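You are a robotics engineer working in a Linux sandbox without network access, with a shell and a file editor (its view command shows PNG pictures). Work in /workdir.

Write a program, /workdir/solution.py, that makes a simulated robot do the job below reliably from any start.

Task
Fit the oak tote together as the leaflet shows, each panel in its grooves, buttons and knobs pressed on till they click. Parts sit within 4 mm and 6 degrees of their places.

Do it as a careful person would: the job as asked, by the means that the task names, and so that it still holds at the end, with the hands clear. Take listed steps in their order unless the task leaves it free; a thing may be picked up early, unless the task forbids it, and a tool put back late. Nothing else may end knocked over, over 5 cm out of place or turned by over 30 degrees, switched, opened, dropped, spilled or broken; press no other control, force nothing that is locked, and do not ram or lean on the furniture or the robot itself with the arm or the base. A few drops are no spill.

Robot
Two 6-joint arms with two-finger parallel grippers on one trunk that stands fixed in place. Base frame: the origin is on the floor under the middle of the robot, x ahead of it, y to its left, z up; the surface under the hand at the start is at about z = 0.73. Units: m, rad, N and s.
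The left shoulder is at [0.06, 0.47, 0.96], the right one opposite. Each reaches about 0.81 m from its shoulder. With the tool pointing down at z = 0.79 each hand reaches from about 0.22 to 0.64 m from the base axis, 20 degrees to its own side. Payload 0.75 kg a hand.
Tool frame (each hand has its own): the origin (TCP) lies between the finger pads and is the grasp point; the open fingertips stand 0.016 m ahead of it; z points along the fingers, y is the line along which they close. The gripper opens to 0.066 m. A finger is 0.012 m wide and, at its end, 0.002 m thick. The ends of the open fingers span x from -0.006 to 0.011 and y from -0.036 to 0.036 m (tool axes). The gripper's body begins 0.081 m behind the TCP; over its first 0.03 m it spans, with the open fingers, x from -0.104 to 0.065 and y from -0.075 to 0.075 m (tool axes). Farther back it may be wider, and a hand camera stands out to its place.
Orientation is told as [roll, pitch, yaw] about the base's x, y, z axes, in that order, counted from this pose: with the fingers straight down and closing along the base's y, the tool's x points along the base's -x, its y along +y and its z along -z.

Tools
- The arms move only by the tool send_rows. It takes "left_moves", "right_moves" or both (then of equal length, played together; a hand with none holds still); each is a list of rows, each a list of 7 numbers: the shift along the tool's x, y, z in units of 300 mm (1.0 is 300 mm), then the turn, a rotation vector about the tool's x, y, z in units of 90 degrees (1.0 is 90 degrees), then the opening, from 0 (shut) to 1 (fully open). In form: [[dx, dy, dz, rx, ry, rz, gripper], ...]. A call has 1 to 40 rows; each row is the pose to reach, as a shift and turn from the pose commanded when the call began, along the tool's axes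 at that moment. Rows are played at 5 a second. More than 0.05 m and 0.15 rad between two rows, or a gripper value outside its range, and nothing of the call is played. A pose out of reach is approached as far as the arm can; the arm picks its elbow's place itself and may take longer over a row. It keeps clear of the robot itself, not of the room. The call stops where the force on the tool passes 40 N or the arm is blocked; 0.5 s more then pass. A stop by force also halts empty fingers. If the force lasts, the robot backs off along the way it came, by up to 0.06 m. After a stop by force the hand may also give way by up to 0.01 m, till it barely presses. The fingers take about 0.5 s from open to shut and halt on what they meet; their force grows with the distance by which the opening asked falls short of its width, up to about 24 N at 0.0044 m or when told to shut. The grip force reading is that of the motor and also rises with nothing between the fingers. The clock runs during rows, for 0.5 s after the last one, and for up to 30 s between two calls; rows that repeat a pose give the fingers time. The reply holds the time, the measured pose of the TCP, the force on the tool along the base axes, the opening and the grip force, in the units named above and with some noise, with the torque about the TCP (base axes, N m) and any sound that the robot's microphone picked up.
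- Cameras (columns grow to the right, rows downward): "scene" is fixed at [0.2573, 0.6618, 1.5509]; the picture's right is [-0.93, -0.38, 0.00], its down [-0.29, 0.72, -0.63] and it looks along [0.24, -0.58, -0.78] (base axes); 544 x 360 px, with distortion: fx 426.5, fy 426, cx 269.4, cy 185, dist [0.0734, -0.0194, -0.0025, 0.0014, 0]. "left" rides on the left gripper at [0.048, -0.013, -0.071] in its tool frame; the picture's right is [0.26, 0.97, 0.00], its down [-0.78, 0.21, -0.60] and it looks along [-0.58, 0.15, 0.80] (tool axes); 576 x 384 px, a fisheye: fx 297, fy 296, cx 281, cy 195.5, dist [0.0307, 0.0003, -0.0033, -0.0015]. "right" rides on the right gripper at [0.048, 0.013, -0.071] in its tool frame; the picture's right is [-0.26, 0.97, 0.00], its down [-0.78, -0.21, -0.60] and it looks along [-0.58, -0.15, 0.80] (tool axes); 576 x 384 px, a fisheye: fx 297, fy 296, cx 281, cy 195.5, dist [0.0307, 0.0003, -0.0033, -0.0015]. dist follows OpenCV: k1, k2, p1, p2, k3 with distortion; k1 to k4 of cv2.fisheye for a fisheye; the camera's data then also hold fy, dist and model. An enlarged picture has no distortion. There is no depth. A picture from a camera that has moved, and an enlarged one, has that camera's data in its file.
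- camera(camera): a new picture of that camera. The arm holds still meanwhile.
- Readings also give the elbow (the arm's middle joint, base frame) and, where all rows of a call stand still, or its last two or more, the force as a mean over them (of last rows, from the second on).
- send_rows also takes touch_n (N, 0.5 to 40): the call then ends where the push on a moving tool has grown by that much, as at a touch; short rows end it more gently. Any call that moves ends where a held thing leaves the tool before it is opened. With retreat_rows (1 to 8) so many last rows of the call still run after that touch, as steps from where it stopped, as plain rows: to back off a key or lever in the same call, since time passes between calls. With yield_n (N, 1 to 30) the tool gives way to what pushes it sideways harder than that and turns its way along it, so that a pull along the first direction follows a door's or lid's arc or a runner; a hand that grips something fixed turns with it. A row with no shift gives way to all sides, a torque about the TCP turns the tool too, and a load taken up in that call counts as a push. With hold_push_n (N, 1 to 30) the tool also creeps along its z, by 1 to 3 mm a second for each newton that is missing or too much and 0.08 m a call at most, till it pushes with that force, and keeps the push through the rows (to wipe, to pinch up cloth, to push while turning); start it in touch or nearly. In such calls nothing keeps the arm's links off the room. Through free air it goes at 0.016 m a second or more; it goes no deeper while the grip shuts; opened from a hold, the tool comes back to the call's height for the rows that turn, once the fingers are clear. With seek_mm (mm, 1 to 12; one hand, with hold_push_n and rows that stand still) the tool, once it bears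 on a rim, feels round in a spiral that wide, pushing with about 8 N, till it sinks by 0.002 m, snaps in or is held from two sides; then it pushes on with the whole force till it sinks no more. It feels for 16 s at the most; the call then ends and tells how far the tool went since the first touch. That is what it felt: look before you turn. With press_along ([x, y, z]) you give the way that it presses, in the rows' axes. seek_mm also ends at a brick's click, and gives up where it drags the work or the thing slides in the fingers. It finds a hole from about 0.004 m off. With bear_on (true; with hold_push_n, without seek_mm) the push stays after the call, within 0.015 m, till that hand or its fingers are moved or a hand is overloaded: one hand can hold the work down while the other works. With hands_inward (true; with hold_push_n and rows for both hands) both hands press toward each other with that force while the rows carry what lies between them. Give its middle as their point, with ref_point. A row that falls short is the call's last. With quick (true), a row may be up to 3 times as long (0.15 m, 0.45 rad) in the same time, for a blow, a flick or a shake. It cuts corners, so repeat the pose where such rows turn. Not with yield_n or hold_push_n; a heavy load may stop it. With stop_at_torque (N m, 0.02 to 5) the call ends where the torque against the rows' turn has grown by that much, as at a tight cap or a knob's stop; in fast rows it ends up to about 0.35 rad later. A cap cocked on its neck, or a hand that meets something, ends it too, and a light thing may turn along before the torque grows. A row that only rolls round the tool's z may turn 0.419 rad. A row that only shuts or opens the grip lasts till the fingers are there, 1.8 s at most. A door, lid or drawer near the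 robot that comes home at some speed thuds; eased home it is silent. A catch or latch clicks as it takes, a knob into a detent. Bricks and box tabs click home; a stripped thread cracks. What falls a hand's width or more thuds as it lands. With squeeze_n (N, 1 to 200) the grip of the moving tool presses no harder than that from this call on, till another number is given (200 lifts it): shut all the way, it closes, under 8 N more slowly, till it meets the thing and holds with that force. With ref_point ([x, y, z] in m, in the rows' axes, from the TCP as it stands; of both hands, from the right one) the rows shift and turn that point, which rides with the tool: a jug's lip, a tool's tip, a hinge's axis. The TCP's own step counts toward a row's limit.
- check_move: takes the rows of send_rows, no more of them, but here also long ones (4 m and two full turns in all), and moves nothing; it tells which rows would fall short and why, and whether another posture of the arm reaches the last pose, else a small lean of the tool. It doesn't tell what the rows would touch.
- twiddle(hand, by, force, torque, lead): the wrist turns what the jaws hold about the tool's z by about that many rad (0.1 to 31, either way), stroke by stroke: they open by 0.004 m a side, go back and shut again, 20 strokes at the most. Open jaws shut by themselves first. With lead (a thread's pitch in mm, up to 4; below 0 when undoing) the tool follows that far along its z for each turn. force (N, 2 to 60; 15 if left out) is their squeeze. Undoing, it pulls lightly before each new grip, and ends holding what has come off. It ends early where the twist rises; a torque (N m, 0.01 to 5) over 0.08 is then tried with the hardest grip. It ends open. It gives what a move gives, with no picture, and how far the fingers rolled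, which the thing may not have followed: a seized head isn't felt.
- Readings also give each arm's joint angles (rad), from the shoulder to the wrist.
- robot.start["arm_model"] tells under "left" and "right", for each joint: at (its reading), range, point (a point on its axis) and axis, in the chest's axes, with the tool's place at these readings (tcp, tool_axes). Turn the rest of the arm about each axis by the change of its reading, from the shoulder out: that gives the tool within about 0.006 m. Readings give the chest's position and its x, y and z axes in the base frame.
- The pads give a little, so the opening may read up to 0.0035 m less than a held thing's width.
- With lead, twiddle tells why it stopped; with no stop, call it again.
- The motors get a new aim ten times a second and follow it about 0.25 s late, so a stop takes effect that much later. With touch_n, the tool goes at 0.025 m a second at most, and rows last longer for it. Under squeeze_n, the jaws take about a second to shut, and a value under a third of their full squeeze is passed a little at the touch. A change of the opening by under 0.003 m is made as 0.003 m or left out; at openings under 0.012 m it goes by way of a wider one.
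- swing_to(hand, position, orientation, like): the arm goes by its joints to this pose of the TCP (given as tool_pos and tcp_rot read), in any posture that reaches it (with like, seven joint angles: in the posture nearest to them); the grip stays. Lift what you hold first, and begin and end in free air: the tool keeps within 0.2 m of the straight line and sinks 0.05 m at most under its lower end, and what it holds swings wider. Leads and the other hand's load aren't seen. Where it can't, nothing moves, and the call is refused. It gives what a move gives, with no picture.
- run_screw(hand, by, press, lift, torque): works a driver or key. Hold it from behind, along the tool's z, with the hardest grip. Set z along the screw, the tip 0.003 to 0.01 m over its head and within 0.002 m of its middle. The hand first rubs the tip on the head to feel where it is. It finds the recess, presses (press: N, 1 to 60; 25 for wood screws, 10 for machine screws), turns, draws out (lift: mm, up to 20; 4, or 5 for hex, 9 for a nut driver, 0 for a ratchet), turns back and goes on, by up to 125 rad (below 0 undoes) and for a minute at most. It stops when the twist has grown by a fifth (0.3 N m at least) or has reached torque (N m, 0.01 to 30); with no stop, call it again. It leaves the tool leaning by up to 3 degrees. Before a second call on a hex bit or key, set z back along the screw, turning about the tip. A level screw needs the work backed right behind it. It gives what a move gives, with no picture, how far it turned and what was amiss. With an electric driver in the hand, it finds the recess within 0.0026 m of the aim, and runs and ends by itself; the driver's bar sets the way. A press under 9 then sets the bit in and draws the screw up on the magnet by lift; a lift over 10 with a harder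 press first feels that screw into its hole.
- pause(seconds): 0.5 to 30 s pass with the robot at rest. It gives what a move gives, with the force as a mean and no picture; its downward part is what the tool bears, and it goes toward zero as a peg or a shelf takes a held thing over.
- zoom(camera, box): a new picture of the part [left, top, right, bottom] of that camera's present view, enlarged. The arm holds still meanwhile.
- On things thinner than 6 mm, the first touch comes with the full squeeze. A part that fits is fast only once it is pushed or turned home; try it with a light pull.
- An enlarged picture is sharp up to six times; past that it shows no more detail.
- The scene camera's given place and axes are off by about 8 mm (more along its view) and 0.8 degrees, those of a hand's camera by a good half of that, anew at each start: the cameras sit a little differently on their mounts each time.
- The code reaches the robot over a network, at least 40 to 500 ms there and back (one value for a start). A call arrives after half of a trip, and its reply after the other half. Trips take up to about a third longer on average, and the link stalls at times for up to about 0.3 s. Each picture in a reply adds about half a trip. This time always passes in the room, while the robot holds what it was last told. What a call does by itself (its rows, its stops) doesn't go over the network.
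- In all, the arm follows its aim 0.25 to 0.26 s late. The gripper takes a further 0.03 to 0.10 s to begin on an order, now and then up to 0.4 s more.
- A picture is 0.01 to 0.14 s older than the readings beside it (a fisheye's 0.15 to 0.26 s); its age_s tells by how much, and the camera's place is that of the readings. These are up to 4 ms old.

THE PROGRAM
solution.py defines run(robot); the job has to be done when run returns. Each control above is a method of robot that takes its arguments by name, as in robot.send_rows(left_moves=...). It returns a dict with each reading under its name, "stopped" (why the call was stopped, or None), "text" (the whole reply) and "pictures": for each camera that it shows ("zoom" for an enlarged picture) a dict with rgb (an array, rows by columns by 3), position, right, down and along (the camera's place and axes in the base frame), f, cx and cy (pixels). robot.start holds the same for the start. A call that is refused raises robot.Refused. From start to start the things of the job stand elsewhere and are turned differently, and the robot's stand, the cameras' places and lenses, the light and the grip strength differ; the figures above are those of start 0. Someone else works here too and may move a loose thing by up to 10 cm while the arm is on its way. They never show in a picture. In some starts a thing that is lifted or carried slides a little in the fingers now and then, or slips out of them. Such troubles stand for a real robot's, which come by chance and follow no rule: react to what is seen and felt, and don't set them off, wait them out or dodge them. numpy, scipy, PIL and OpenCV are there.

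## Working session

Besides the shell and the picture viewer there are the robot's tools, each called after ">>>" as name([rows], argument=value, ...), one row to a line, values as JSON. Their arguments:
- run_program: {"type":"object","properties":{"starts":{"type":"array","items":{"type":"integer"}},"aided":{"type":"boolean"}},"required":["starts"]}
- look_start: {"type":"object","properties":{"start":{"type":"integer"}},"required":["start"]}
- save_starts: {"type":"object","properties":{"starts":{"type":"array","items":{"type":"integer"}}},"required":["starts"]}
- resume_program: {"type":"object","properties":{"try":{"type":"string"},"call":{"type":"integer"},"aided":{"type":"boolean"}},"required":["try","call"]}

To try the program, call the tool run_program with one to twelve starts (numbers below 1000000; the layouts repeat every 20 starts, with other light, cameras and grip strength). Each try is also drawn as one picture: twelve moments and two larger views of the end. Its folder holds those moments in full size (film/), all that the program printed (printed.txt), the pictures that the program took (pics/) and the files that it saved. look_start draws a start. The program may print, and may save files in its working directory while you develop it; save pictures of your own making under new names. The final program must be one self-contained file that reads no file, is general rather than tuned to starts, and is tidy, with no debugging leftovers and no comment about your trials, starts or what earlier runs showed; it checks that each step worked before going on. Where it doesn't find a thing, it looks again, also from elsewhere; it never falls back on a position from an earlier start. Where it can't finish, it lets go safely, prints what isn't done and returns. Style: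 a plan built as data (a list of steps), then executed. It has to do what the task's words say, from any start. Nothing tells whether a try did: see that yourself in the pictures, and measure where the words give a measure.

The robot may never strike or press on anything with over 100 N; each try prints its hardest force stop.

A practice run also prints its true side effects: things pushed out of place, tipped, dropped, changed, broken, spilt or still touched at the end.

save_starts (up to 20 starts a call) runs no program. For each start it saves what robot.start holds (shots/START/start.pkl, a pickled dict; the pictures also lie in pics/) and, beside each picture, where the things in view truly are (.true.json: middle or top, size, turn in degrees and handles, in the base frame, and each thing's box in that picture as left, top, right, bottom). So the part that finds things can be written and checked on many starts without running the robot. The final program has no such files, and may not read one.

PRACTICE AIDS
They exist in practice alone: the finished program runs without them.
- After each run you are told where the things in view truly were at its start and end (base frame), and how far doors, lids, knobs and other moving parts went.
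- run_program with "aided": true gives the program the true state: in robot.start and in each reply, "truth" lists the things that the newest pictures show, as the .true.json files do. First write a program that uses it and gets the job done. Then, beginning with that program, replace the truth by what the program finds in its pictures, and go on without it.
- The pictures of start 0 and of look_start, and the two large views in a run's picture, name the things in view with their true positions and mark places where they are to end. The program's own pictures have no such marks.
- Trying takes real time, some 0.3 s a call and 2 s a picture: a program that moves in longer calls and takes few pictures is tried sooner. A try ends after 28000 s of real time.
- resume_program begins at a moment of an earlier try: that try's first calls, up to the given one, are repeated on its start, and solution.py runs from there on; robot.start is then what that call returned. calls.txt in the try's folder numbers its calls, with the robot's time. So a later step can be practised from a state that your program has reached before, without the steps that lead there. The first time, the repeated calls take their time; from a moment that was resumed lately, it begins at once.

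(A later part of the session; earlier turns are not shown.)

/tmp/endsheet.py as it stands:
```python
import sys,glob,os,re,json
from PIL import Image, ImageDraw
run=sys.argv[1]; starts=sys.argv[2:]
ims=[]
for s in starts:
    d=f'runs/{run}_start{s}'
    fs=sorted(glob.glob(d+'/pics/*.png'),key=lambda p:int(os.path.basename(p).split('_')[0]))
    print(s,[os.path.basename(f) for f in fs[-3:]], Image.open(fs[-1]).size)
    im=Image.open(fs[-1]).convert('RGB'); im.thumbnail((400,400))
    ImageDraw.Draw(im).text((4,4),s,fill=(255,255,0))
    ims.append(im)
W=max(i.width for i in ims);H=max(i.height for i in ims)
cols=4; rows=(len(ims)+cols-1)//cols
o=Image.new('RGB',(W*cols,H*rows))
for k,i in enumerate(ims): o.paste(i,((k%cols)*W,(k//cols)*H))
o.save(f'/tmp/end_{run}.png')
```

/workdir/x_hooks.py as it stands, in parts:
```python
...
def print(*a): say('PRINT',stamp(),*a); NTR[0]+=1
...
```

View /tmp/end_056.png

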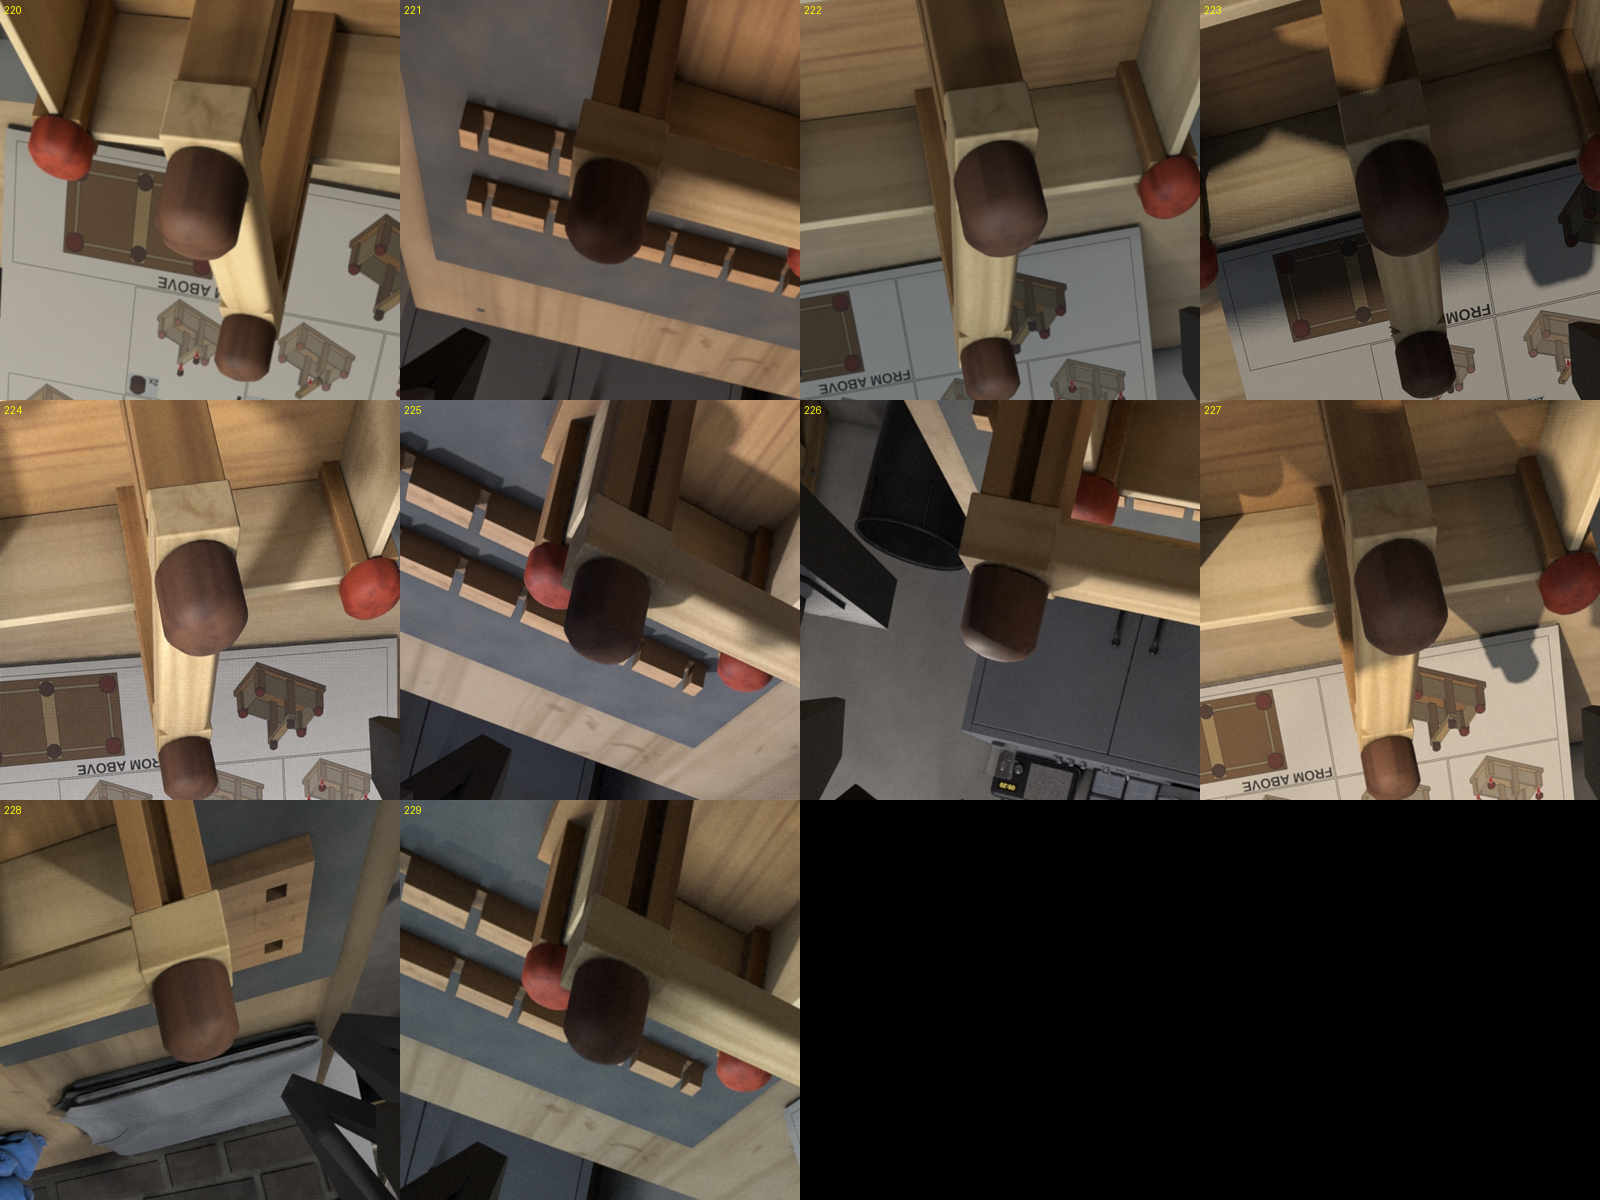

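>>> run_program(starts=[230,231,232,233,234,235,236,237,238,239])

```text
start 230: the program ran to its end; ended at 1992 s after 1018 calls; force stops 0; side effects: none; picture: runs/057_start230/film.png
truly, at the start (base frame, m): corner post middle [0.295, 0.052, 0.787], turned 51.0 degrees; corner post middle [0.606, 0.035, 0.787], turned 112.0 degrees; corner post middle [0.702, 0.26, 0.743], turned -49.0 degrees; corner post middle [0.327, 0.296, 0.787], turned -22.0 degrees; tall post middle [0.52, 0.125, 0.835], turned -90.0 degrees; tall post middle [0.52, 0.191, 0.835], turned -90.0 degrees; ply panel middle [0.335, -0.33, 0.778], turned -90.0 degrees; ply panel middle [0.381, -0.33, 0.778], turned -90.0 degrees; ply panel middle [0.427, -0.33, 0.778], turned -90.0 degrees; ply panel middle [0.473, -0.33, 0.778], turned -90.0 degrees; ply panel middle [0.519, -0.33, 0.778], turned -90.0 degrees; ply panel middle [0.565, -0.33, 0.778], turned -90.0 degrees; carrying bar middle [0.318, -0.101, 0.749], turned 118.0 degrees; red button middle [0.581, 0.251, 0.748], turned -165.0 degrees; red button middle [0.434, 0.296, 0.748], turned -132.0 degrees; red button middle [0.27, 0.219, 0.744], turned 134.0 degrees
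truly, at the end (base frame, m): corner post middle [0.538, 0.026, 0.791], turned 180.0 degrees; corner post middle [0.422, 0.026, 0.791], turned -91.0 degrees; corner post middle [0.422, -0.206, 0.791], turned -2.0 degrees; corner post middle [0.538, -0.206, 0.791], turned 90.0 degrees; tall post middle [0.422, -0.09, 0.835], turned -90.0 degrees; tall post middle [0.538, -0.09, 0.835], turned -90.0 degrees; ply panel middle [0.422, -0.148, 0.794], turned 90.0 degrees; ply panel middle [0.422, -0.033, 0.794], turned -90.0 degrees; ply panel middle [0.538, -0.032, 0.794], turned -90.0 degrees; ply panel middle [0.538, -0.149, 0.794], turned 90.0 degrees; ply panel middle [0.479, -0.207, 0.794], turned 0.0 degrees; ply panel middle [0.48, 0.026, 0.794], turned -180.0 degrees; carrying bar middle [0.479, -0.091, 0.909], turned 180.0 degrees; red button middle [0.422, -0.206, 0.84], turned 141.0 degrees; red button middle [0.538, -0.206, 0.84], turned -161.0 degrees; red button middle [0.538, 0.026, 0.84], turned -104.0 degrees
near left button: the button has slipped in the fingers
The tote is fitted together.

start 231: the program ran to its end; ended at 2109 s after 999 calls; force stops 0; side effects: none; picture: runs/057_start231/film.png
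truly, at the start (base frame, m): corner post middle [0.308, 0.007, 0.787], turned -101.0 degrees; corner post middle [0.431, 0.19, 0.787], turned -3.0 degrees; corner post middle [0.595, 0.07, 0.787], turned -124.0 degrees; corner post middle [0.38, 0.423, 0.778], turned -122.0 degrees; tall post middle [0.52, 0.225, 0.835], turned -90.0 degrees; tall post middle [0.52, 0.291, 0.835], turned -90.0 degrees; ply panel middle [0.335, -0.23, 0.778], turned -90.0 degrees; ply panel middle [0.381, -0.23, 0.778], turned -90.0 degrees; ply panel middle [0.427, -0.23, 0.778], turned -90.0 degrees; ply panel middle [0.473, -0.23, 0.778], turned -90.0 degrees; ply panel middle [0.519, -0.23, 0.778], turned -90.0 degrees; ply panel middle [0.565, -0.23, 0.778], turned -90.0 degrees; carrying bar middle [0.254, -0.174, 0.743], turned 87.0 degrees; red button middle [0.462, 0.427, 0.739], turned -177.0 degrees; red button middle [0.646, 0.33, 0.746], turned -142.0 degrees; red button middle [0.341, 0.155, 0.748], turned 84.0 degrees
truly, at the end (base frame, m): corner post middle [0.538, 0.126, 0.791], turned 179.0 degrees; corner post middle [0.538, -0.106, 0.791], turned 88.0 degrees; corner post middle [0.422, -0.106, 0.791], turned -1.0 degrees; corner post middle [0.422, 0.126, 0.791], turned -90.0 degrees; tall post middle [0.422, 0.01, 0.835], turned -89.0 degrees; tall post middle [0.538, 0.01, 0.835], turned -91.0 degrees; ply panel middle [0.479, -0.106, 0.794], turned 0.0 degrees; ply panel middle [0.48, 0.127, 0.794], turned 0.0 degrees; ply panel middle [0.538, 0.069, 0.794], turned -90.0 degrees; ply panel middle [0.421, 0.069, 0.794], turned -90.0 degrees; ply panel middle [0.422, -0.048, 0.794], turned -90.0 degrees; ply panel middle [0.538, -0.048, 0.794], turned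 -90.0 degrees; carrying bar middle [0.479, 0.01, 0.909], turned 0.0 degrees; red button middle [0.422, 0.126, 0.84], turned 49.0 degrees; red button middle [0.422, -0.106, 0.84], turned -180.0 degrees; red button middle [0.538, -0.106, 0.84], turned 83.0 degrees
far knob: the knob is not where it was seen
The tote is fitted together.

start 232: the program ran to its end; ended at 2366 s after 1102 calls; force stops 0; side effects: none; picture: runs/057_start232/film.png
truly, at the start (base frame, m): corner post middle [0.415, 0.393, 0.748], turned 11.0 degrees; corner post middle [0.452, 0.329, 0.752], turned 142.0 degrees; corner post middle [0.636, -0.028, 0.787], turned 1.0 degrees; corner post middle [0.638, 0.178, 0.787], turned 128.0 degrees; tall post middle [0.57, 0.175, 0.835], turned -90.0 degrees; tall post middle [0.57, 0.241, 0.835], turned -90.0 degrees; ply panel middle [0.385, -0.28, 0.778], turned -90.0 degrees; ply panel middle [0.431, -0.28, 0.778], turned -90.0 degrees; ply panel middle [0.477, -0.28, 0.778], turned -90.0 degrees; ply panel middle [0.523, -0.28, 0.778], turned -90.0 degrees; ply panel middle [0.569, -0.28, 0.778], turned -90.0 degrees; ply panel middle [0.615, -0.28, 0.778], turned -90.0 degrees; carrying bar middle [0.415, 0.066, 0.749], turned -82.0 degrees; red button middle [0.677, 0.238, 0.748], turned -3.0 degrees; red button middle [0.317, 0.063, 0.744], turned 27.0 degrees; red button middle [0.484, 0.28, 0.748], turned -4.0 degrees
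truly, at the end (base frame, m): corner post middle [0.472, 0.076, 0.791], turned -90.0 degrees; corner post middle [0.472, -0.156, 0.791], turned 0.0 degrees; corner post middle [0.588, -0.156, 0.791], turned 91.0 degrees; corner post middle [0.588, 0.076, 0.791], turned 180.0 degrees; tall post middle [0.588, -0.04, 0.835], turned 91.0 degrees; tall post middle [0.472, -0.04, 0.835], turned -91.0 degrees; ply panel middle [0.588, -0.098, 0.794], turned -90.0 degrees; ply panel middle [0.472, 0.018, 0.794], turned -90.0 degrees; ply panel middle [0.472, -0.098, 0.794], turned 90.0 degrees; ply panel middle [0.588, 0.018, 0.794], turned -90.0 degrees; ply panel middle [0.53, 0.076, 0.794], turned 0.0 degrees; ply panel middle [0.529, -0.157, 0.794], turned -180.0 degrees; carrying bar middle [0.529, -0.04, 0.909], turned 180.0 degrees; red button middle [0.472, -0.156, 0.84], turned 164.0 degrees; red button middle [0.588, 0.076, 0.84], turned 150.0 degrees; red button middle [0.472, 0.076, 0.84], turned -140.0 degrees
bar: the left hand cannot go straight there
far knob: the knob has slipped in the fingers
far knob: the knob has slipped in the fingers
The tote is fitted together.

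start 233: the program ran to its end; ended at 2038 s after 1079 calls; force stops 0; side effects: none; picture: runs/057_start233/film.png
truly, at the start (base frame, m): corner post middle [0.436, 0.357, 0.787], turned 163.0 degrees; corner post middle [0.567, 0.304, 0.787], turned 62.0 degrees; corner post middle [0.619, 0.334, 0.787], turned -8.0 degrees; corner post middle [0.62, 0.015, 0.787], turned -62.0 degrees; tall post middle [0.52, 0.225, 0.835], turned -90.0 degrees; tall post middle [0.52, 0.291, 0.835], turned -90.0 degrees; ply panel middle [0.335, -0.23, 0.778], turned -90.0 degrees; ply panel middle [0.381, -0.23, 0.778], turned -90.0 degrees; ply panel middle [0.427, -0.23, 0.778], turned -90.0 degrees; ply panel middle [0.473, -0.23, 0.778], turned -90.0 degrees; ply panel middle [0.519, -0.23, 0.778], turned -90.0 degrees; ply panel middle [0.565, -0.23, 0.778], turned -90.0 degrees; carrying bar middle [0.325, 0.117, 0.749], turned -121.0 degrees; red button middle [0.289, 0.339, 0.748], turned -121.0 degrees; red button middle [0.37, 0.426, 0.739], turned -22.0 degrees; red button middle [0.258, 0.237, 0.739], turned 1.0 degrees
truly, at the end (base frame, m): corner post middle [0.538, 0.126, 0.791], turned 180.0 degrees; corner post middle [0.422, 0.126, 0.791], turned -90.0 degrees; corner post middle [0.422, -0.106, 0.791], turned 0.0 degrees; corner post middle [0.538, -0.106, 0.791], turned 91.0 degrees; tall post middle [0.422, 0.01, 0.835], turned -90.0 degrees; tall post middle [0.538, 0.01, 0.835], turned -90.0 degrees; ply panel middle [0.479, -0.107, 0.794], turned 0.0 degrees; ply panel middle [0.422, -0.049, 0.794], turned 90.0 degrees; ply panel middle [0.479, 0.126, 0.794], turned 0.0 degrees; ply panel middle [0.422, 0.068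, 0.794], turned -90.0 degrees; ply panel middle [0.538, 0.068, 0.794], turned -91.0 degrees; ply panel middle [0.538, -0.049, 0.794], turned -90.0 degrees; carrying bar middle [0.479, 0.01, 0.909], turned 180.0 degrees; red button middle [0.422, -0.106, 0.84], turned -75.0 degrees; red button middle [0.538, 0.126, 0.84], turned -67.0 degrees; red button middle [0.422, 0.126, 0.84], turned 49.0 degrees
far right button: the button is not where it was seen
The tote is fitted together.

start 234: the program ran to its end; ended at 2321 s after 1051 calls; force stops 0; side effects: none; picture: runs/057_start234/film.png
truly, at the start (base frame, m): corner post middle [0.485, 0.332, 0.787], turned 103.0 degrees; corner post middle [0.683, 0.207, 0.747], turned -73.0 degrees; corner post middle [0.306, 0.312, 0.787], turned 78.0 degrees; corner post middle [0.349, 0.082, 0.787], turned -26.0 degrees; tall post middle [0.52, 0.225, 0.835], turned -90.0 degrees; tall post middle [0.52, 0.291, 0.835], turned -90.0 degrees; ply panel middle [0.335, -0.23, 0.778], turned -90.0 degrees; ply panel middle [0.381, -0.23, 0.778], turned -90.0 degrees; ply panel middle [0.427, -0.23, 0.778], turned -90.0 degrees; ply panel middle [0.473, -0.23, 0.778], turned -90.0 degrees; ply panel middle [0.519, -0.23, 0.778], turned -90.0 degrees; ply panel middle [0.565, -0.23, 0.778], turned -90.0 degrees; carrying bar middle [0.297, -0.028, 0.749], turned -79.0 degrees; red button middle [0.606, 0.386, 0.748], turned -141.0 degrees; red button middle [0.592, 0.089, 0.748], turned 173.0 degrees; red button middle [0.588, 0.235, 0.748], turned -65.0 degrees
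truly, at the end (base frame, m): corner post middle [0.537, -0.106, 0.791], turned 90.0 degrees; corner post middle [0.422, -0.106, 0.791], turned -1.0 degrees; corner post middle [0.538, 0.126, 0.791], turned -180.0 degrees; corner post middle [0.421, 0.126, 0.791], turned -90.0 degrees; tall post middle [0.422, 0.01, 0.835], turned -89.0 degrees; tall post middle [0.538, 0.01, 0.835], turned -90.0 degrees; ply panel middle [0.538, -0.049, 0.794], turned -90.0 degrees; ply panel middle [0.422, 0.068, 0.794], turned -90.0 degrees; ply panel middle [0.537, 0.068, 0.794], turned -90.0 degrees; ply panel middle [0.479, 0.126, 0.794], turned 0.0 degrees; ply panel middle [0.48, -0.107, 0.794], turned 0.0 degrees; ply panel middle [0.422, -0.048, 0.794], turned -90.0 degrees; carrying bar middle [0.479, 0.01, 0.909], turned 0.0 degrees; red button middle [0.421, 0.126, 0.84], turned 159.0 degrees; red button middle [0.537, -0.106, 0.84], turned 130.0 degrees; red button middle [0.422, -0.106, 0.84], turned -35.0 degrees
The tote is fitted together.

start 235: the program ran to its end; ended at 2066 s after 1003 calls; force stops 0; side effects: none; picture: runs/057_start235/film.png
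truly, at the start (base frame, m): corner post middle [0.34, -0.071, 0.787], turned -83.0 degrees; corner post middle [0.405, 0.376, 0.787], turned 133.0 degrees; corner post middle [0.346, 0.378, 0.787], turned -74.0 degrees; corner post middle [0.326, 0.166, 0.787], turned 76.0 degrees; tall post middle [0.52, 0.225, 0.835], turned -90.0 degrees; tall post middle [0.52, 0.291, 0.835], turned -90.0 degrees; ply panel middle [0.335, -0.23, 0.778], turned -90.0 degrees; ply panel middle [0.381, -0.23, 0.778], turned -90.0 degrees; ply panel middle [0.427, -0.23, 0.778], turned -90.0 degrees; ply panel middle [0.473, -0.23, 0.778], turned -90.0 degrees; ply panel middle [0.519, -0.23, 0.778], turned -90.0 degrees; ply panel middle [0.565, -0.23, 0.778], turned -90.0 degrees; carrying bar middle [0.32, 0.03, 0.749], turned -82.0 degrees; red button middle [0.577, 0.416, 0.746], turned -24.0 degrees; red button middle [0.273, 0.274, 0.745], turned -76.0 degrees; red button middle [0.514, 0.417, 0.745], turned 111.0 degrees
truly, at the end (base frame, m): corner post middle [0.538, -0.106, 0.791], turned 89.0 degrees; corner post middle [0.422, 0.126, 0.791], turned -90.0 degrees; corner post middle [0.422, -0.106, 0.791], turned -2.0 degrees; corner post middle [0.538, 0.126, 0.791], turned -180.0 degrees; tall post middle [0.422, 0.01, 0.835], turned -90.0 degrees; tall post middle [0.538, 0.01, 0.835], turned -90.0 degrees; ply panel middle [0.48, -0.106, 0.794], turned 0.0 degrees; ply panel middle [0.479, 0.127, 0.794], turned 0.0 degrees; ply panel middle [0.421, 0.069, 0.794], turned -90.0 degrees; ply panel middle [0.422, -0.048, 0.794], turned 90.0 degrees; ply panel middle [0.538, 0.069, 0.794], turned -90.0 degrees; ply panel middle [0.538, -0.048, 0.794], turned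 -90.0 degrees; carrying bar middle [0.479, 0.01, 0.909], turned 0.0 degrees; red button middle [0.422, 0.126, 0.84], turned 120.0 degrees; red button middle [0.538, -0.106, 0.84], turned 125.0 degrees; red button middle [0.538, 0.126, 0.84], turned -21.0 degrees
bar: the bar is no longer where it was seen
The tote is fitted together.

start 236: the program ran to its end; ended at 1779 s after 930 calls; force stops 0; side effects: none; picture: runs/057_start236/film.png
truly, at the start (base frame, m): corner post middle [0.551, 0.249, 0.787], turned 60.0 degrees; corner post middle [0.453, 0.234, 0.752], turned -179.0 degrees; corner post middle [0.288, 0.181, 0.787], turned 74.0 degrees; corner post middle [0.446, 0.009, 0.767], turned 90.0 degrees; tall post middle [0.52, 0.075, 0.835], turned -90.0 degrees; tall post middle [0.52, 0.141, 0.835], turned -90.0 degrees; ply panel middle [0.335, -0.38, 0.778], turned -90.0 degrees; ply panel middle [0.381, -0.38, 0.778], turned -90.0 degrees; ply panel middle [0.427, -0.38, 0.778], turned -90.0 degrees; ply panel middle [0.473, -0.38, 0.778], turned -90.0 degrees; ply panel middle [0.519, -0.38, 0.778], turned -90.0 degrees; ply panel middle [0.565, -0.38, 0.778], turned -90.0 degrees; carrying bar middle [0.358, -0.14, 0.749], turned -92.0 degrees; red button middle [0.649, 0.082, 0.745], turned 75.0 degrees; red button middle [0.603, 0.027, 0.748], turned -180.0 degrees; red button middle [0.593, 0.138, 0.748], turned -150.0 degrees
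truly, at the end (base frame, m): corner post middle [0.421, -0.024, 0.791], turned -90.0 degrees; corner post middle [0.421, -0.256, 0.791], turned 0.0 degrees; corner post middle [0.538, -0.256, 0.791], turned 90.0 degrees; corner post middle [0.538, -0.024, 0.791], turned 180.0 degrees; tall post middle [0.538, -0.14, 0.835], turned -89.0 degrees; tall post middle [0.422, -0.14, 0.835], turned -90.0 degrees; ply panel middle [0.479, -0.255, 0.794], turned 0.0 degrees; ply panel middle [0.421, -0.198, 0.794], turned 90.0 degrees; ply panel middle [0.48, -0.024, 0.794], turned 0.0 degrees; ply panel middle [0.421, -0.081, 0.794], turned -90.0 degrees; carrying bar middle [0.48, -0.14, 0.909], turned -179.0 degrees; red button middle [0.421, -0.256, 0.84], turned 11.0 degrees; red button middle [0.421, -0.024, 0.84], turned 106.0 degrees; red button middle [0.538, -0.024, 0.84], turned -135.0 degrees; red button middle [0.538, -0.256, 0.84], turned 43.0 degrees; walnut knob middle [0.422, -0.14, 0.932], turned 155.0 degrees
The tote is fitted together.

start 237: the program ran to its end; ended at 2006 s after 1045 calls; force stops 0; side effects: none; picture: runs/057_start237/film.png
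truly, at the start (base frame, m): corner post middle [0.638, 0.24, 0.787], turned 94.0 degrees; corner post middle [0.319, 0.345, 0.778], turned 114.0 degrees; corner post middle [0.663, 0.043, 0.787], turned -29.0 degrees; corner post middle [0.704, 0.304, 0.778], turned 30.0 degrees; tall post middle [0.57, 0.275, 0.835], turned -90.0 degrees; tall post middle [0.57, 0.341, 0.835], turned -90.0 degrees; ply panel middle [0.385, -0.18, 0.778], turned -90.0 degrees; ply panel middle [0.431, -0.18, 0.778], turned -90.0 degrees; ply panel middle [0.477, -0.18, 0.778], turned -90.0 degrees; ply panel middle [0.523, -0.18, 0.778], turned -90.0 degrees; ply panel middle [0.569, -0.18, 0.778], turned -90.0 degrees; ply panel middle [0.615, -0.18, 0.778], turned -90.0 degrees; carrying bar middle [0.39, -0.022, 0.749], turned 65.0 degrees; red button middle [0.531, 0.427, 0.748], turned -36.0 degrees; red button middle [0.402, 0.193, 0.748], turned -116.0 degrees; red button middle [0.321, 0.461, 0.744], turned 157.0 degrees
truly, at the end (base frame, m): corner post middle [0.471, 0.176, 0.791], turned -89.0 degrees; corner post middle [0.587, -0.056, 0.791], turned 90.0 degrees; corner post middle [0.588, 0.176, 0.791], turned -179.0 degrees; corner post middle [0.472, -0.056, 0.791], turned -2.0 degrees; tall post middle [0.588, 0.06, 0.835], turned -91.0 degrees; tall post middle [0.472, 0.06, 0.835], turned -90.0 degrees; ply panel middle [0.588, 0.119, 0.794], turned -90.0 degrees; ply panel middle [0.472, 0.002, 0.794], turned -90.0 degrees; ply panel middle [0.471, 0.119, 0.794], turned -90.0 degrees; ply panel middle [0.587, 0.002, 0.794], turned -90.0 degrees; ply panel middle [0.529, 0.176, 0.794], turned -1.0 degrees; ply panel middle [0.529, -0.056, 0.794],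 turned 180.0 degrees; carrying bar middle [0.529, 0.06, 0.909], turned 180.0 degrees; red button middle [0.471, 0.176, 0.84], turned 24.0 degrees; red button middle [0.587, -0.056, 0.84], turned -174.0 degrees; red button middle [0.472, -0.056, 0.84], turned -113.0 degrees
The tote is fitted together.

start 238: the program ran to its end; ended at 2001 s after 943 calls; force stops 0; side effects: none; picture: runs/057_start238/film.png
truly, at the start (base frame, m): corner post middle [0.47, 0.156, 0.787], turned 103.0 degrees; corner post middle [0.467, 0.228, 0.778], turned 99.0 degrees; corner post middle [0.309, -0.248, 0.787], turned -39.0 degrees; corner post middle [0.542, -0.021, 0.787], turned 13.0 degrees; tall post middle [0.52, 0.025, 0.835], turned -90.0 degrees; tall post middle [0.52, 0.091, 0.835], turned -90.0 degrees; ply panel middle [0.335, -0.43, 0.778], turned -90.0 degrees; ply panel middle [0.381, -0.43, 0.778], turned -90.0 degrees; ply panel middle [0.427, -0.43, 0.778], turned -90.0 degrees; ply panel middle [0.473, -0.43, 0.778], turned -90.0 degrees; ply panel middle [0.519, -0.43, 0.778], turned -90.0 degrees; ply panel middle [0.565, -0.43, 0.778], turned -90.0 degrees; carrying bar middle [0.304, -0.106, 0.749], turned 118.0 degrees; red button middle [0.573, 0.061, 0.748], turned -149.0 degrees; red button middle [0.623, 0.138, 0.748], turned -71.0 degrees; red button middle [0.273, 0.187, 0.745], turned -164.0 degrees
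truly, at the end (base frame, m): corner post middle [0.421, -0.306, 0.791], turned 0.0 degrees; corner post middle [0.422, -0.074, 0.791], turned -92.0 degrees; corner post middle [0.537, -0.074, 0.791], turned -179.0 degrees; corner post middle [0.537, -0.306, 0.791], turned 91.0 degrees; tall post middle [0.538, -0.19, 0.835], turned -90.0 degrees; tall post middle [0.421, -0.19, 0.835], turned -89.0 degrees; ply panel middle [0.538, -0.132, 0.794], turned -90.0 degrees; ply panel middle [0.48, -0.075, 0.794], turned 180.0 degrees; ply panel middle [0.479, -0.307, 0.794], turned 0.0 degrees; ply panel middle [0.421, -0.248, 0.794], turned 90.0 degrees; ply panel middle [0.537, -0.249, 0.794], turned -90.0 degrees; ply panel middle [0.421, -0.132, 0.794], turned -90.0 degrees; carrying bar middle [0.48, -0.19, 0.909], turned -180.0 degrees; red button middle [0.421, -0.306, 0.84], turned -105.0 degrees; red button middle [0.422, -0.074, 0.84], turned -90.0 degrees; red button middle [0.537, -0.074, 0.84], turned -44.0 degrees
near right button: the button is not where it was seen
The tote is fitted together.

start 239: the program ran to its end; ended at 1893 s after 1028 calls; force stops 0; side effects: none; picture: runs/057_start239/film.png
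truly, at the start (base frame, m): corner post middle [0.633, 0.285, 0.787], turned -86.0 degrees; corner post middle [0.331, -0.032, 0.787], turned -175.0 degrees; corner post middle [0.657, 0.138, 0.787], turned 110.0 degrees; corner post middle [0.618, 0.084, 0.787], turned -143.0 degrees; tall post middle [0.57, 0.125, 0.835], turned -90.0 degrees; tall post middle [0.57, 0.191, 0.835], turned -90.0 degrees; ply panel middle [0.385, -0.33, 0.778], turned -90.0 degrees; ply panel middle [0.431, -0.33, 0.778], turned -90.0 degrees; ply panel middle [0.477, -0.33, 0.778], turned -90.0 degrees; ply panel middle [0.523, -0.33, 0.778], turned -90.0 degrees; ply panel middle [0.569, -0.33, 0.778], turned -90.0 degrees; ply panel middle [0.615, -0.33, 0.778], turned -90.0 degrees; carrying bar middle [0.321, 0.132, 0.747], turned 100.0 degrees; red button middle [0.481, 0.321, 0.744], turned 108.0 degrees; red button middle [0.663, 0.209, 0.748], turned 14.0 degrees; red button middle [0.416, 0.269, 0.748], turned 97.0 degrees
truly, at the end (base frame, m): corner post middle [0.588, -0.206, 0.791], turned 88.0 degrees; corner post middle [0.588, 0.026, 0.791], turned -180.0 degrees; corner post middle [0.472, 0.026, 0.791], turned -89.0 degrees; corner post middle [0.472, -0.206, 0.791], turned 0.0 degrees; tall post middle [0.588, -0.09, 0.835], turned 91.0 degrees; tall post middle [0.472, -0.09, 0.835], turned -90.0 degrees; ply panel middle [0.472, -0.033, 0.794], turned 90.0 degrees; ply panel middle [0.529, -0.206, 0.794], turned 0.0 degrees; ply panel middle [0.471, -0.149, 0.794], turned -90.0 degrees; ply panel middle [0.53, 0.026, 0.794], turned 180.0 degrees; ply panel middle [0.588, -0.032, 0.794], turned -90.0 degrees; ply panel middle [0.588, -0.149, 0.794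], turned -90.0 degrees; carrying bar middle [0.529, -0.09, 0.909], turned 0.0 degrees; red button middle [0.588, 0.026, 0.84], turned -13.0 degrees; red button middle [0.472, -0.206, 0.84], turned -153.0 degrees; red button middle [0.472, 0.026, 0.84], turned -55.0 degrees
The tote is fitted together.
```

```bash
cd /workdir && python3 /tmp/endsheet.py 057 230 231 232 233 234 235 236 237 238 239 >/dev/null; cat > /tmp/endfilm.py <<'E'
import sys,glob,os
import numpy as np, cv2
from PIL import Image, ImageDraw
ims=[]
for run,starts in (('056',range(220,230)),('057',range(230,240))):
  for s in starts:
    d=f'runs/{run}_start{s}'
    f=sorted(glob.glob(d+'/film/*.png'))[-1]
    im=Image.open(f).convert('RGB')
    a=np.asarray(im).astype(float)
    r,g,b=a[...,0],a[...,1],a[...,2]
    m=((r>1.9*g)&(r>2*b)&(r>70)).astype(np.uint8)
    m[:120]=0; m[:,:200]=0; m[:,480:]=0; m[330:]=0
    ys,xs=np.nonzero(m)
    cx,cy=(np.median(xs),np.median(ys)) if len(xs) else (330,220)
    c=im.crop((int(cx-70),int(cy-65),int(cx+70),int(cy+60))).resize((392,350),Image.LANCZOS)
    ImageDraw.Draw(c).text((4,4),str(s),fill=(255,255,0))
    ims.append(c)
cols=5
o=Image.new('RGB',(392*cols,350*4))
for k,i in enumerate(ims): o.paste(i,((k%cols)*392,(k//cols)*350))
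o.save('/tmp/endfilm.png')
E
python3 /tmp/endfilm.py; cmp solution.py runs/057_start230/solution.py && echo same
```

```text
same
```

View /tmp/end_057.png

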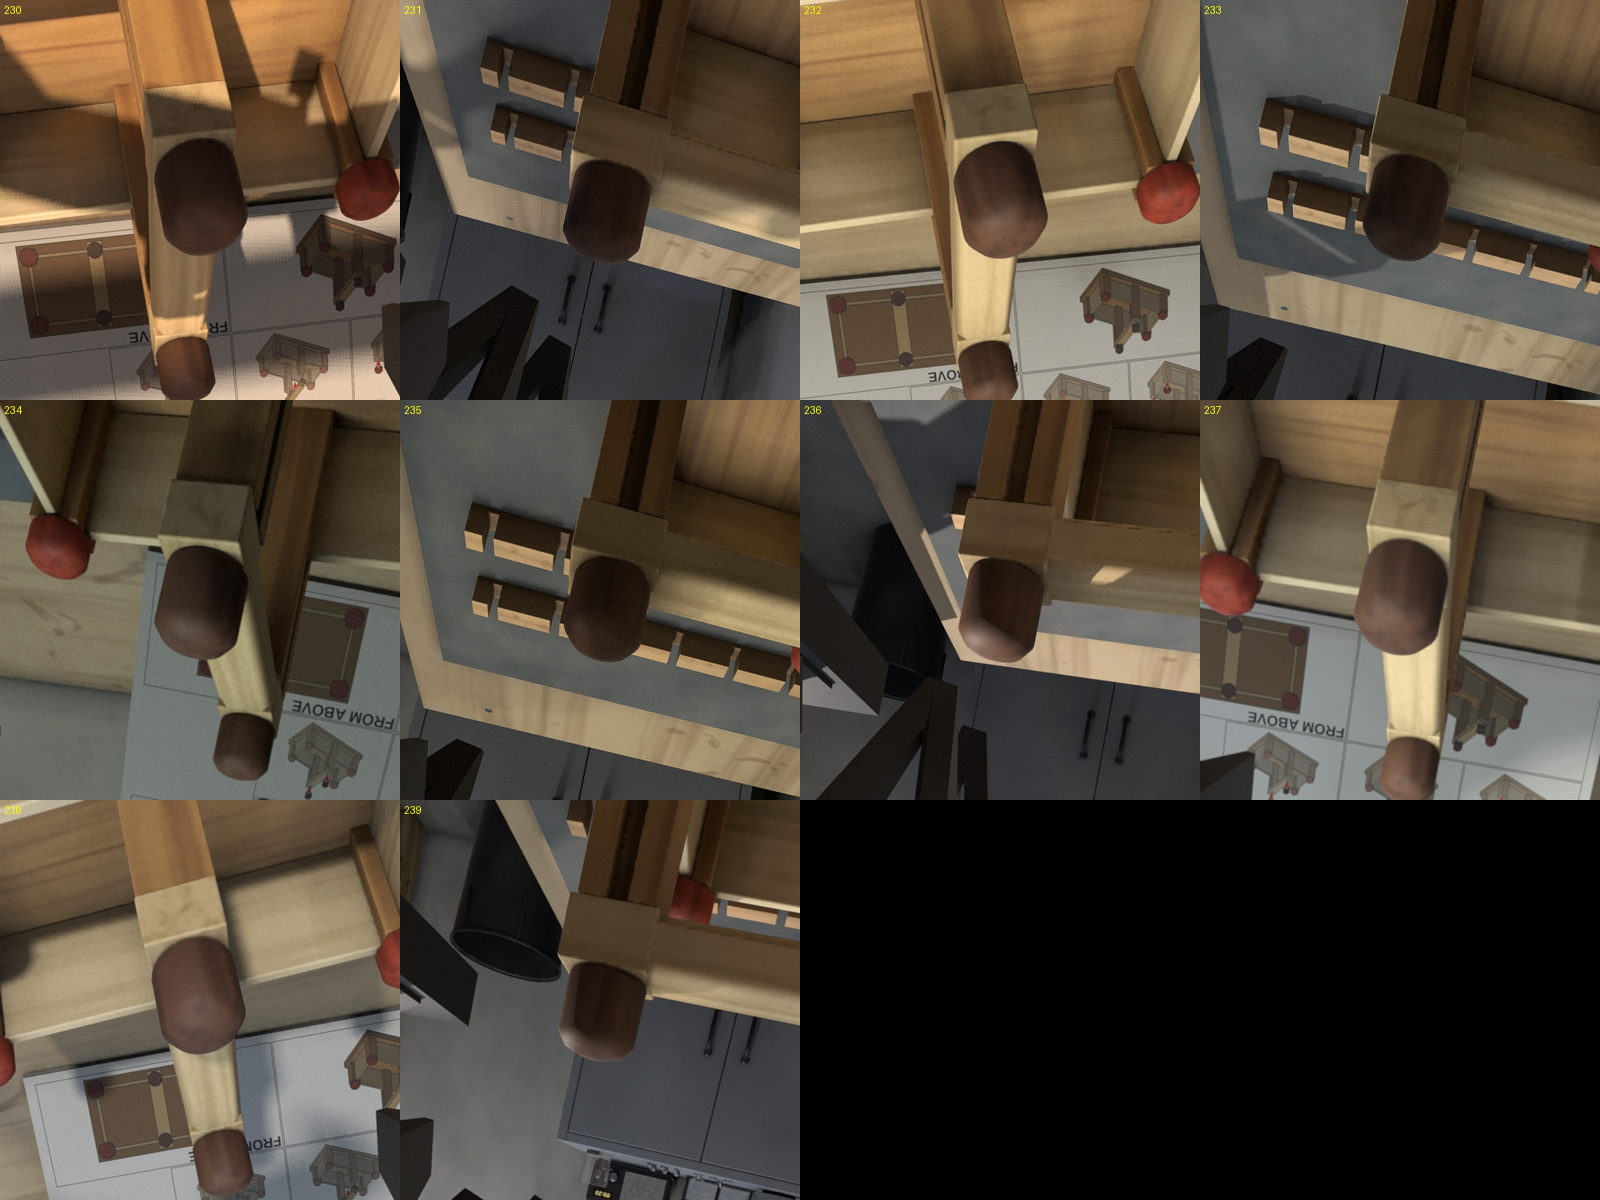

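View /tmp/endfilm.png

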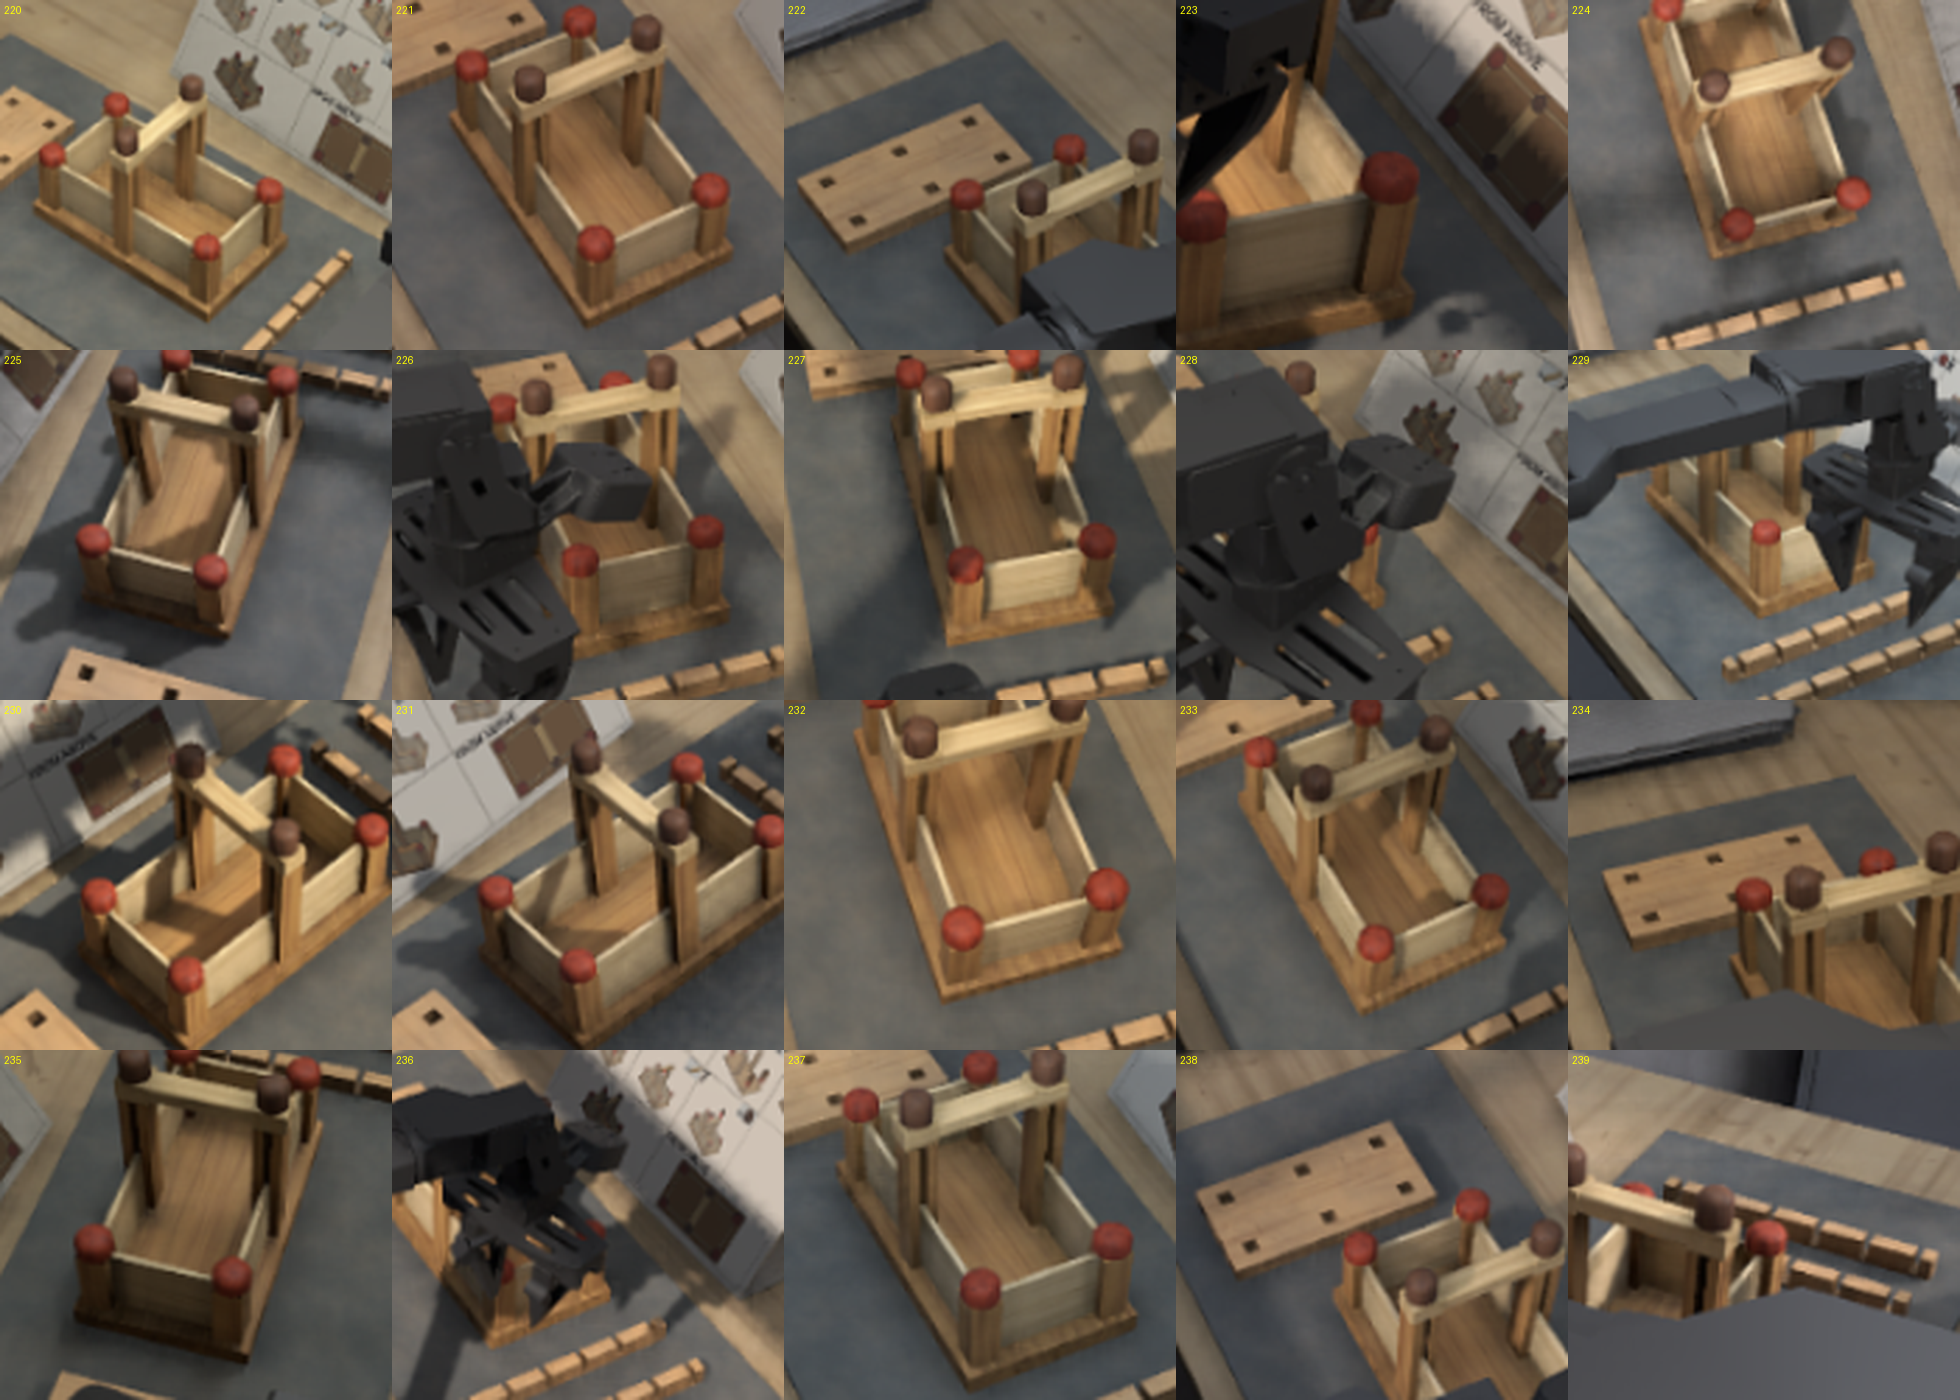

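```bash
cd /workdir && for d in runs/056_start* runs/057_start*; do echo "$d: $(tr '\n' '|' < $d/printed.txt)"; done; cat > /tmp/s236.py <<'E'
import glob,os
from PIL import Image, ImageDraw
d='runs/057_start236'
fs=sorted(glob.glob(d+'/pics/*.png'),key=lambda p:int(os.path.basename(p).split('_')[0]))
print(len(fs))
sel=fs[-60:][::4]
film=sorted(glob.glob(d+'/film/*.png'))[-3:]
ims=[]
for f in sel:
    im=Image.open(f).convert('RGB'); im.thumbnail((300,300)); ImageDraw.Draw(im).text((4,4),os.path.basename(f),fill=(255,255,0)); ims.append(im)
o=Image.new('RGB',(1500,900+312))
for k,i in enumerate(ims): o.paste(i,((k%5)*300,(k//5)*300))
for k,f in enumerate(film): o.paste(Image.open(f).convert('RGB').resize((500,312)),(k*500,900))
o.save('/tmp/s236.png')
E
python3 /tmp/s236.py
```

```text
runs/056_start220: The tote is fitted together.|
runs/056_start221: far left button: the button is not where it was seen|The tote is fitted together.|
runs/056_start222: The tote is fitted together.|
runs/056_start223: The tote is fitted together.|
runs/056_start224: The tote is fitted together.|
runs/056_start225: right end panel: the near right post does not show in its place|The tote is fitted together.|
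runs/056_start226: The tote is fitted together.|
runs/056_start227: The tote is fitted together.|
runs/056_start228: The tote is fitted together.|
runs/056_start229: The tote is fitted together.|
runs/057_start230: near left button: the button has slipped in the fingers|The tote is fitted together.|
runs/057_start231: far knob: the knob is not where it was seen|The tote is fitted together.|
runs/057_start232: bar: the left hand cannot go straight there|far knob: the knob has slipped in the fingers|far knob: the knob has slipped in the fingers|The tote is fitted together.|
runs/057_start233: far right button: the button is not where it was seen|The tote is fitted together.|
runs/057_start234: The tote is fitted together.|
runs/057_start235: bar: the bar is no longer where it was seen|The tote is fitted together.|
runs/057_start236: The tote is fitted together.|
runs/057_start237: The tote is fitted together.|
runs/057_start238: near right button: the button is not where it was seen|The tote is fitted together.|
runs/057_start239: The tote is fitted together.|
298
```

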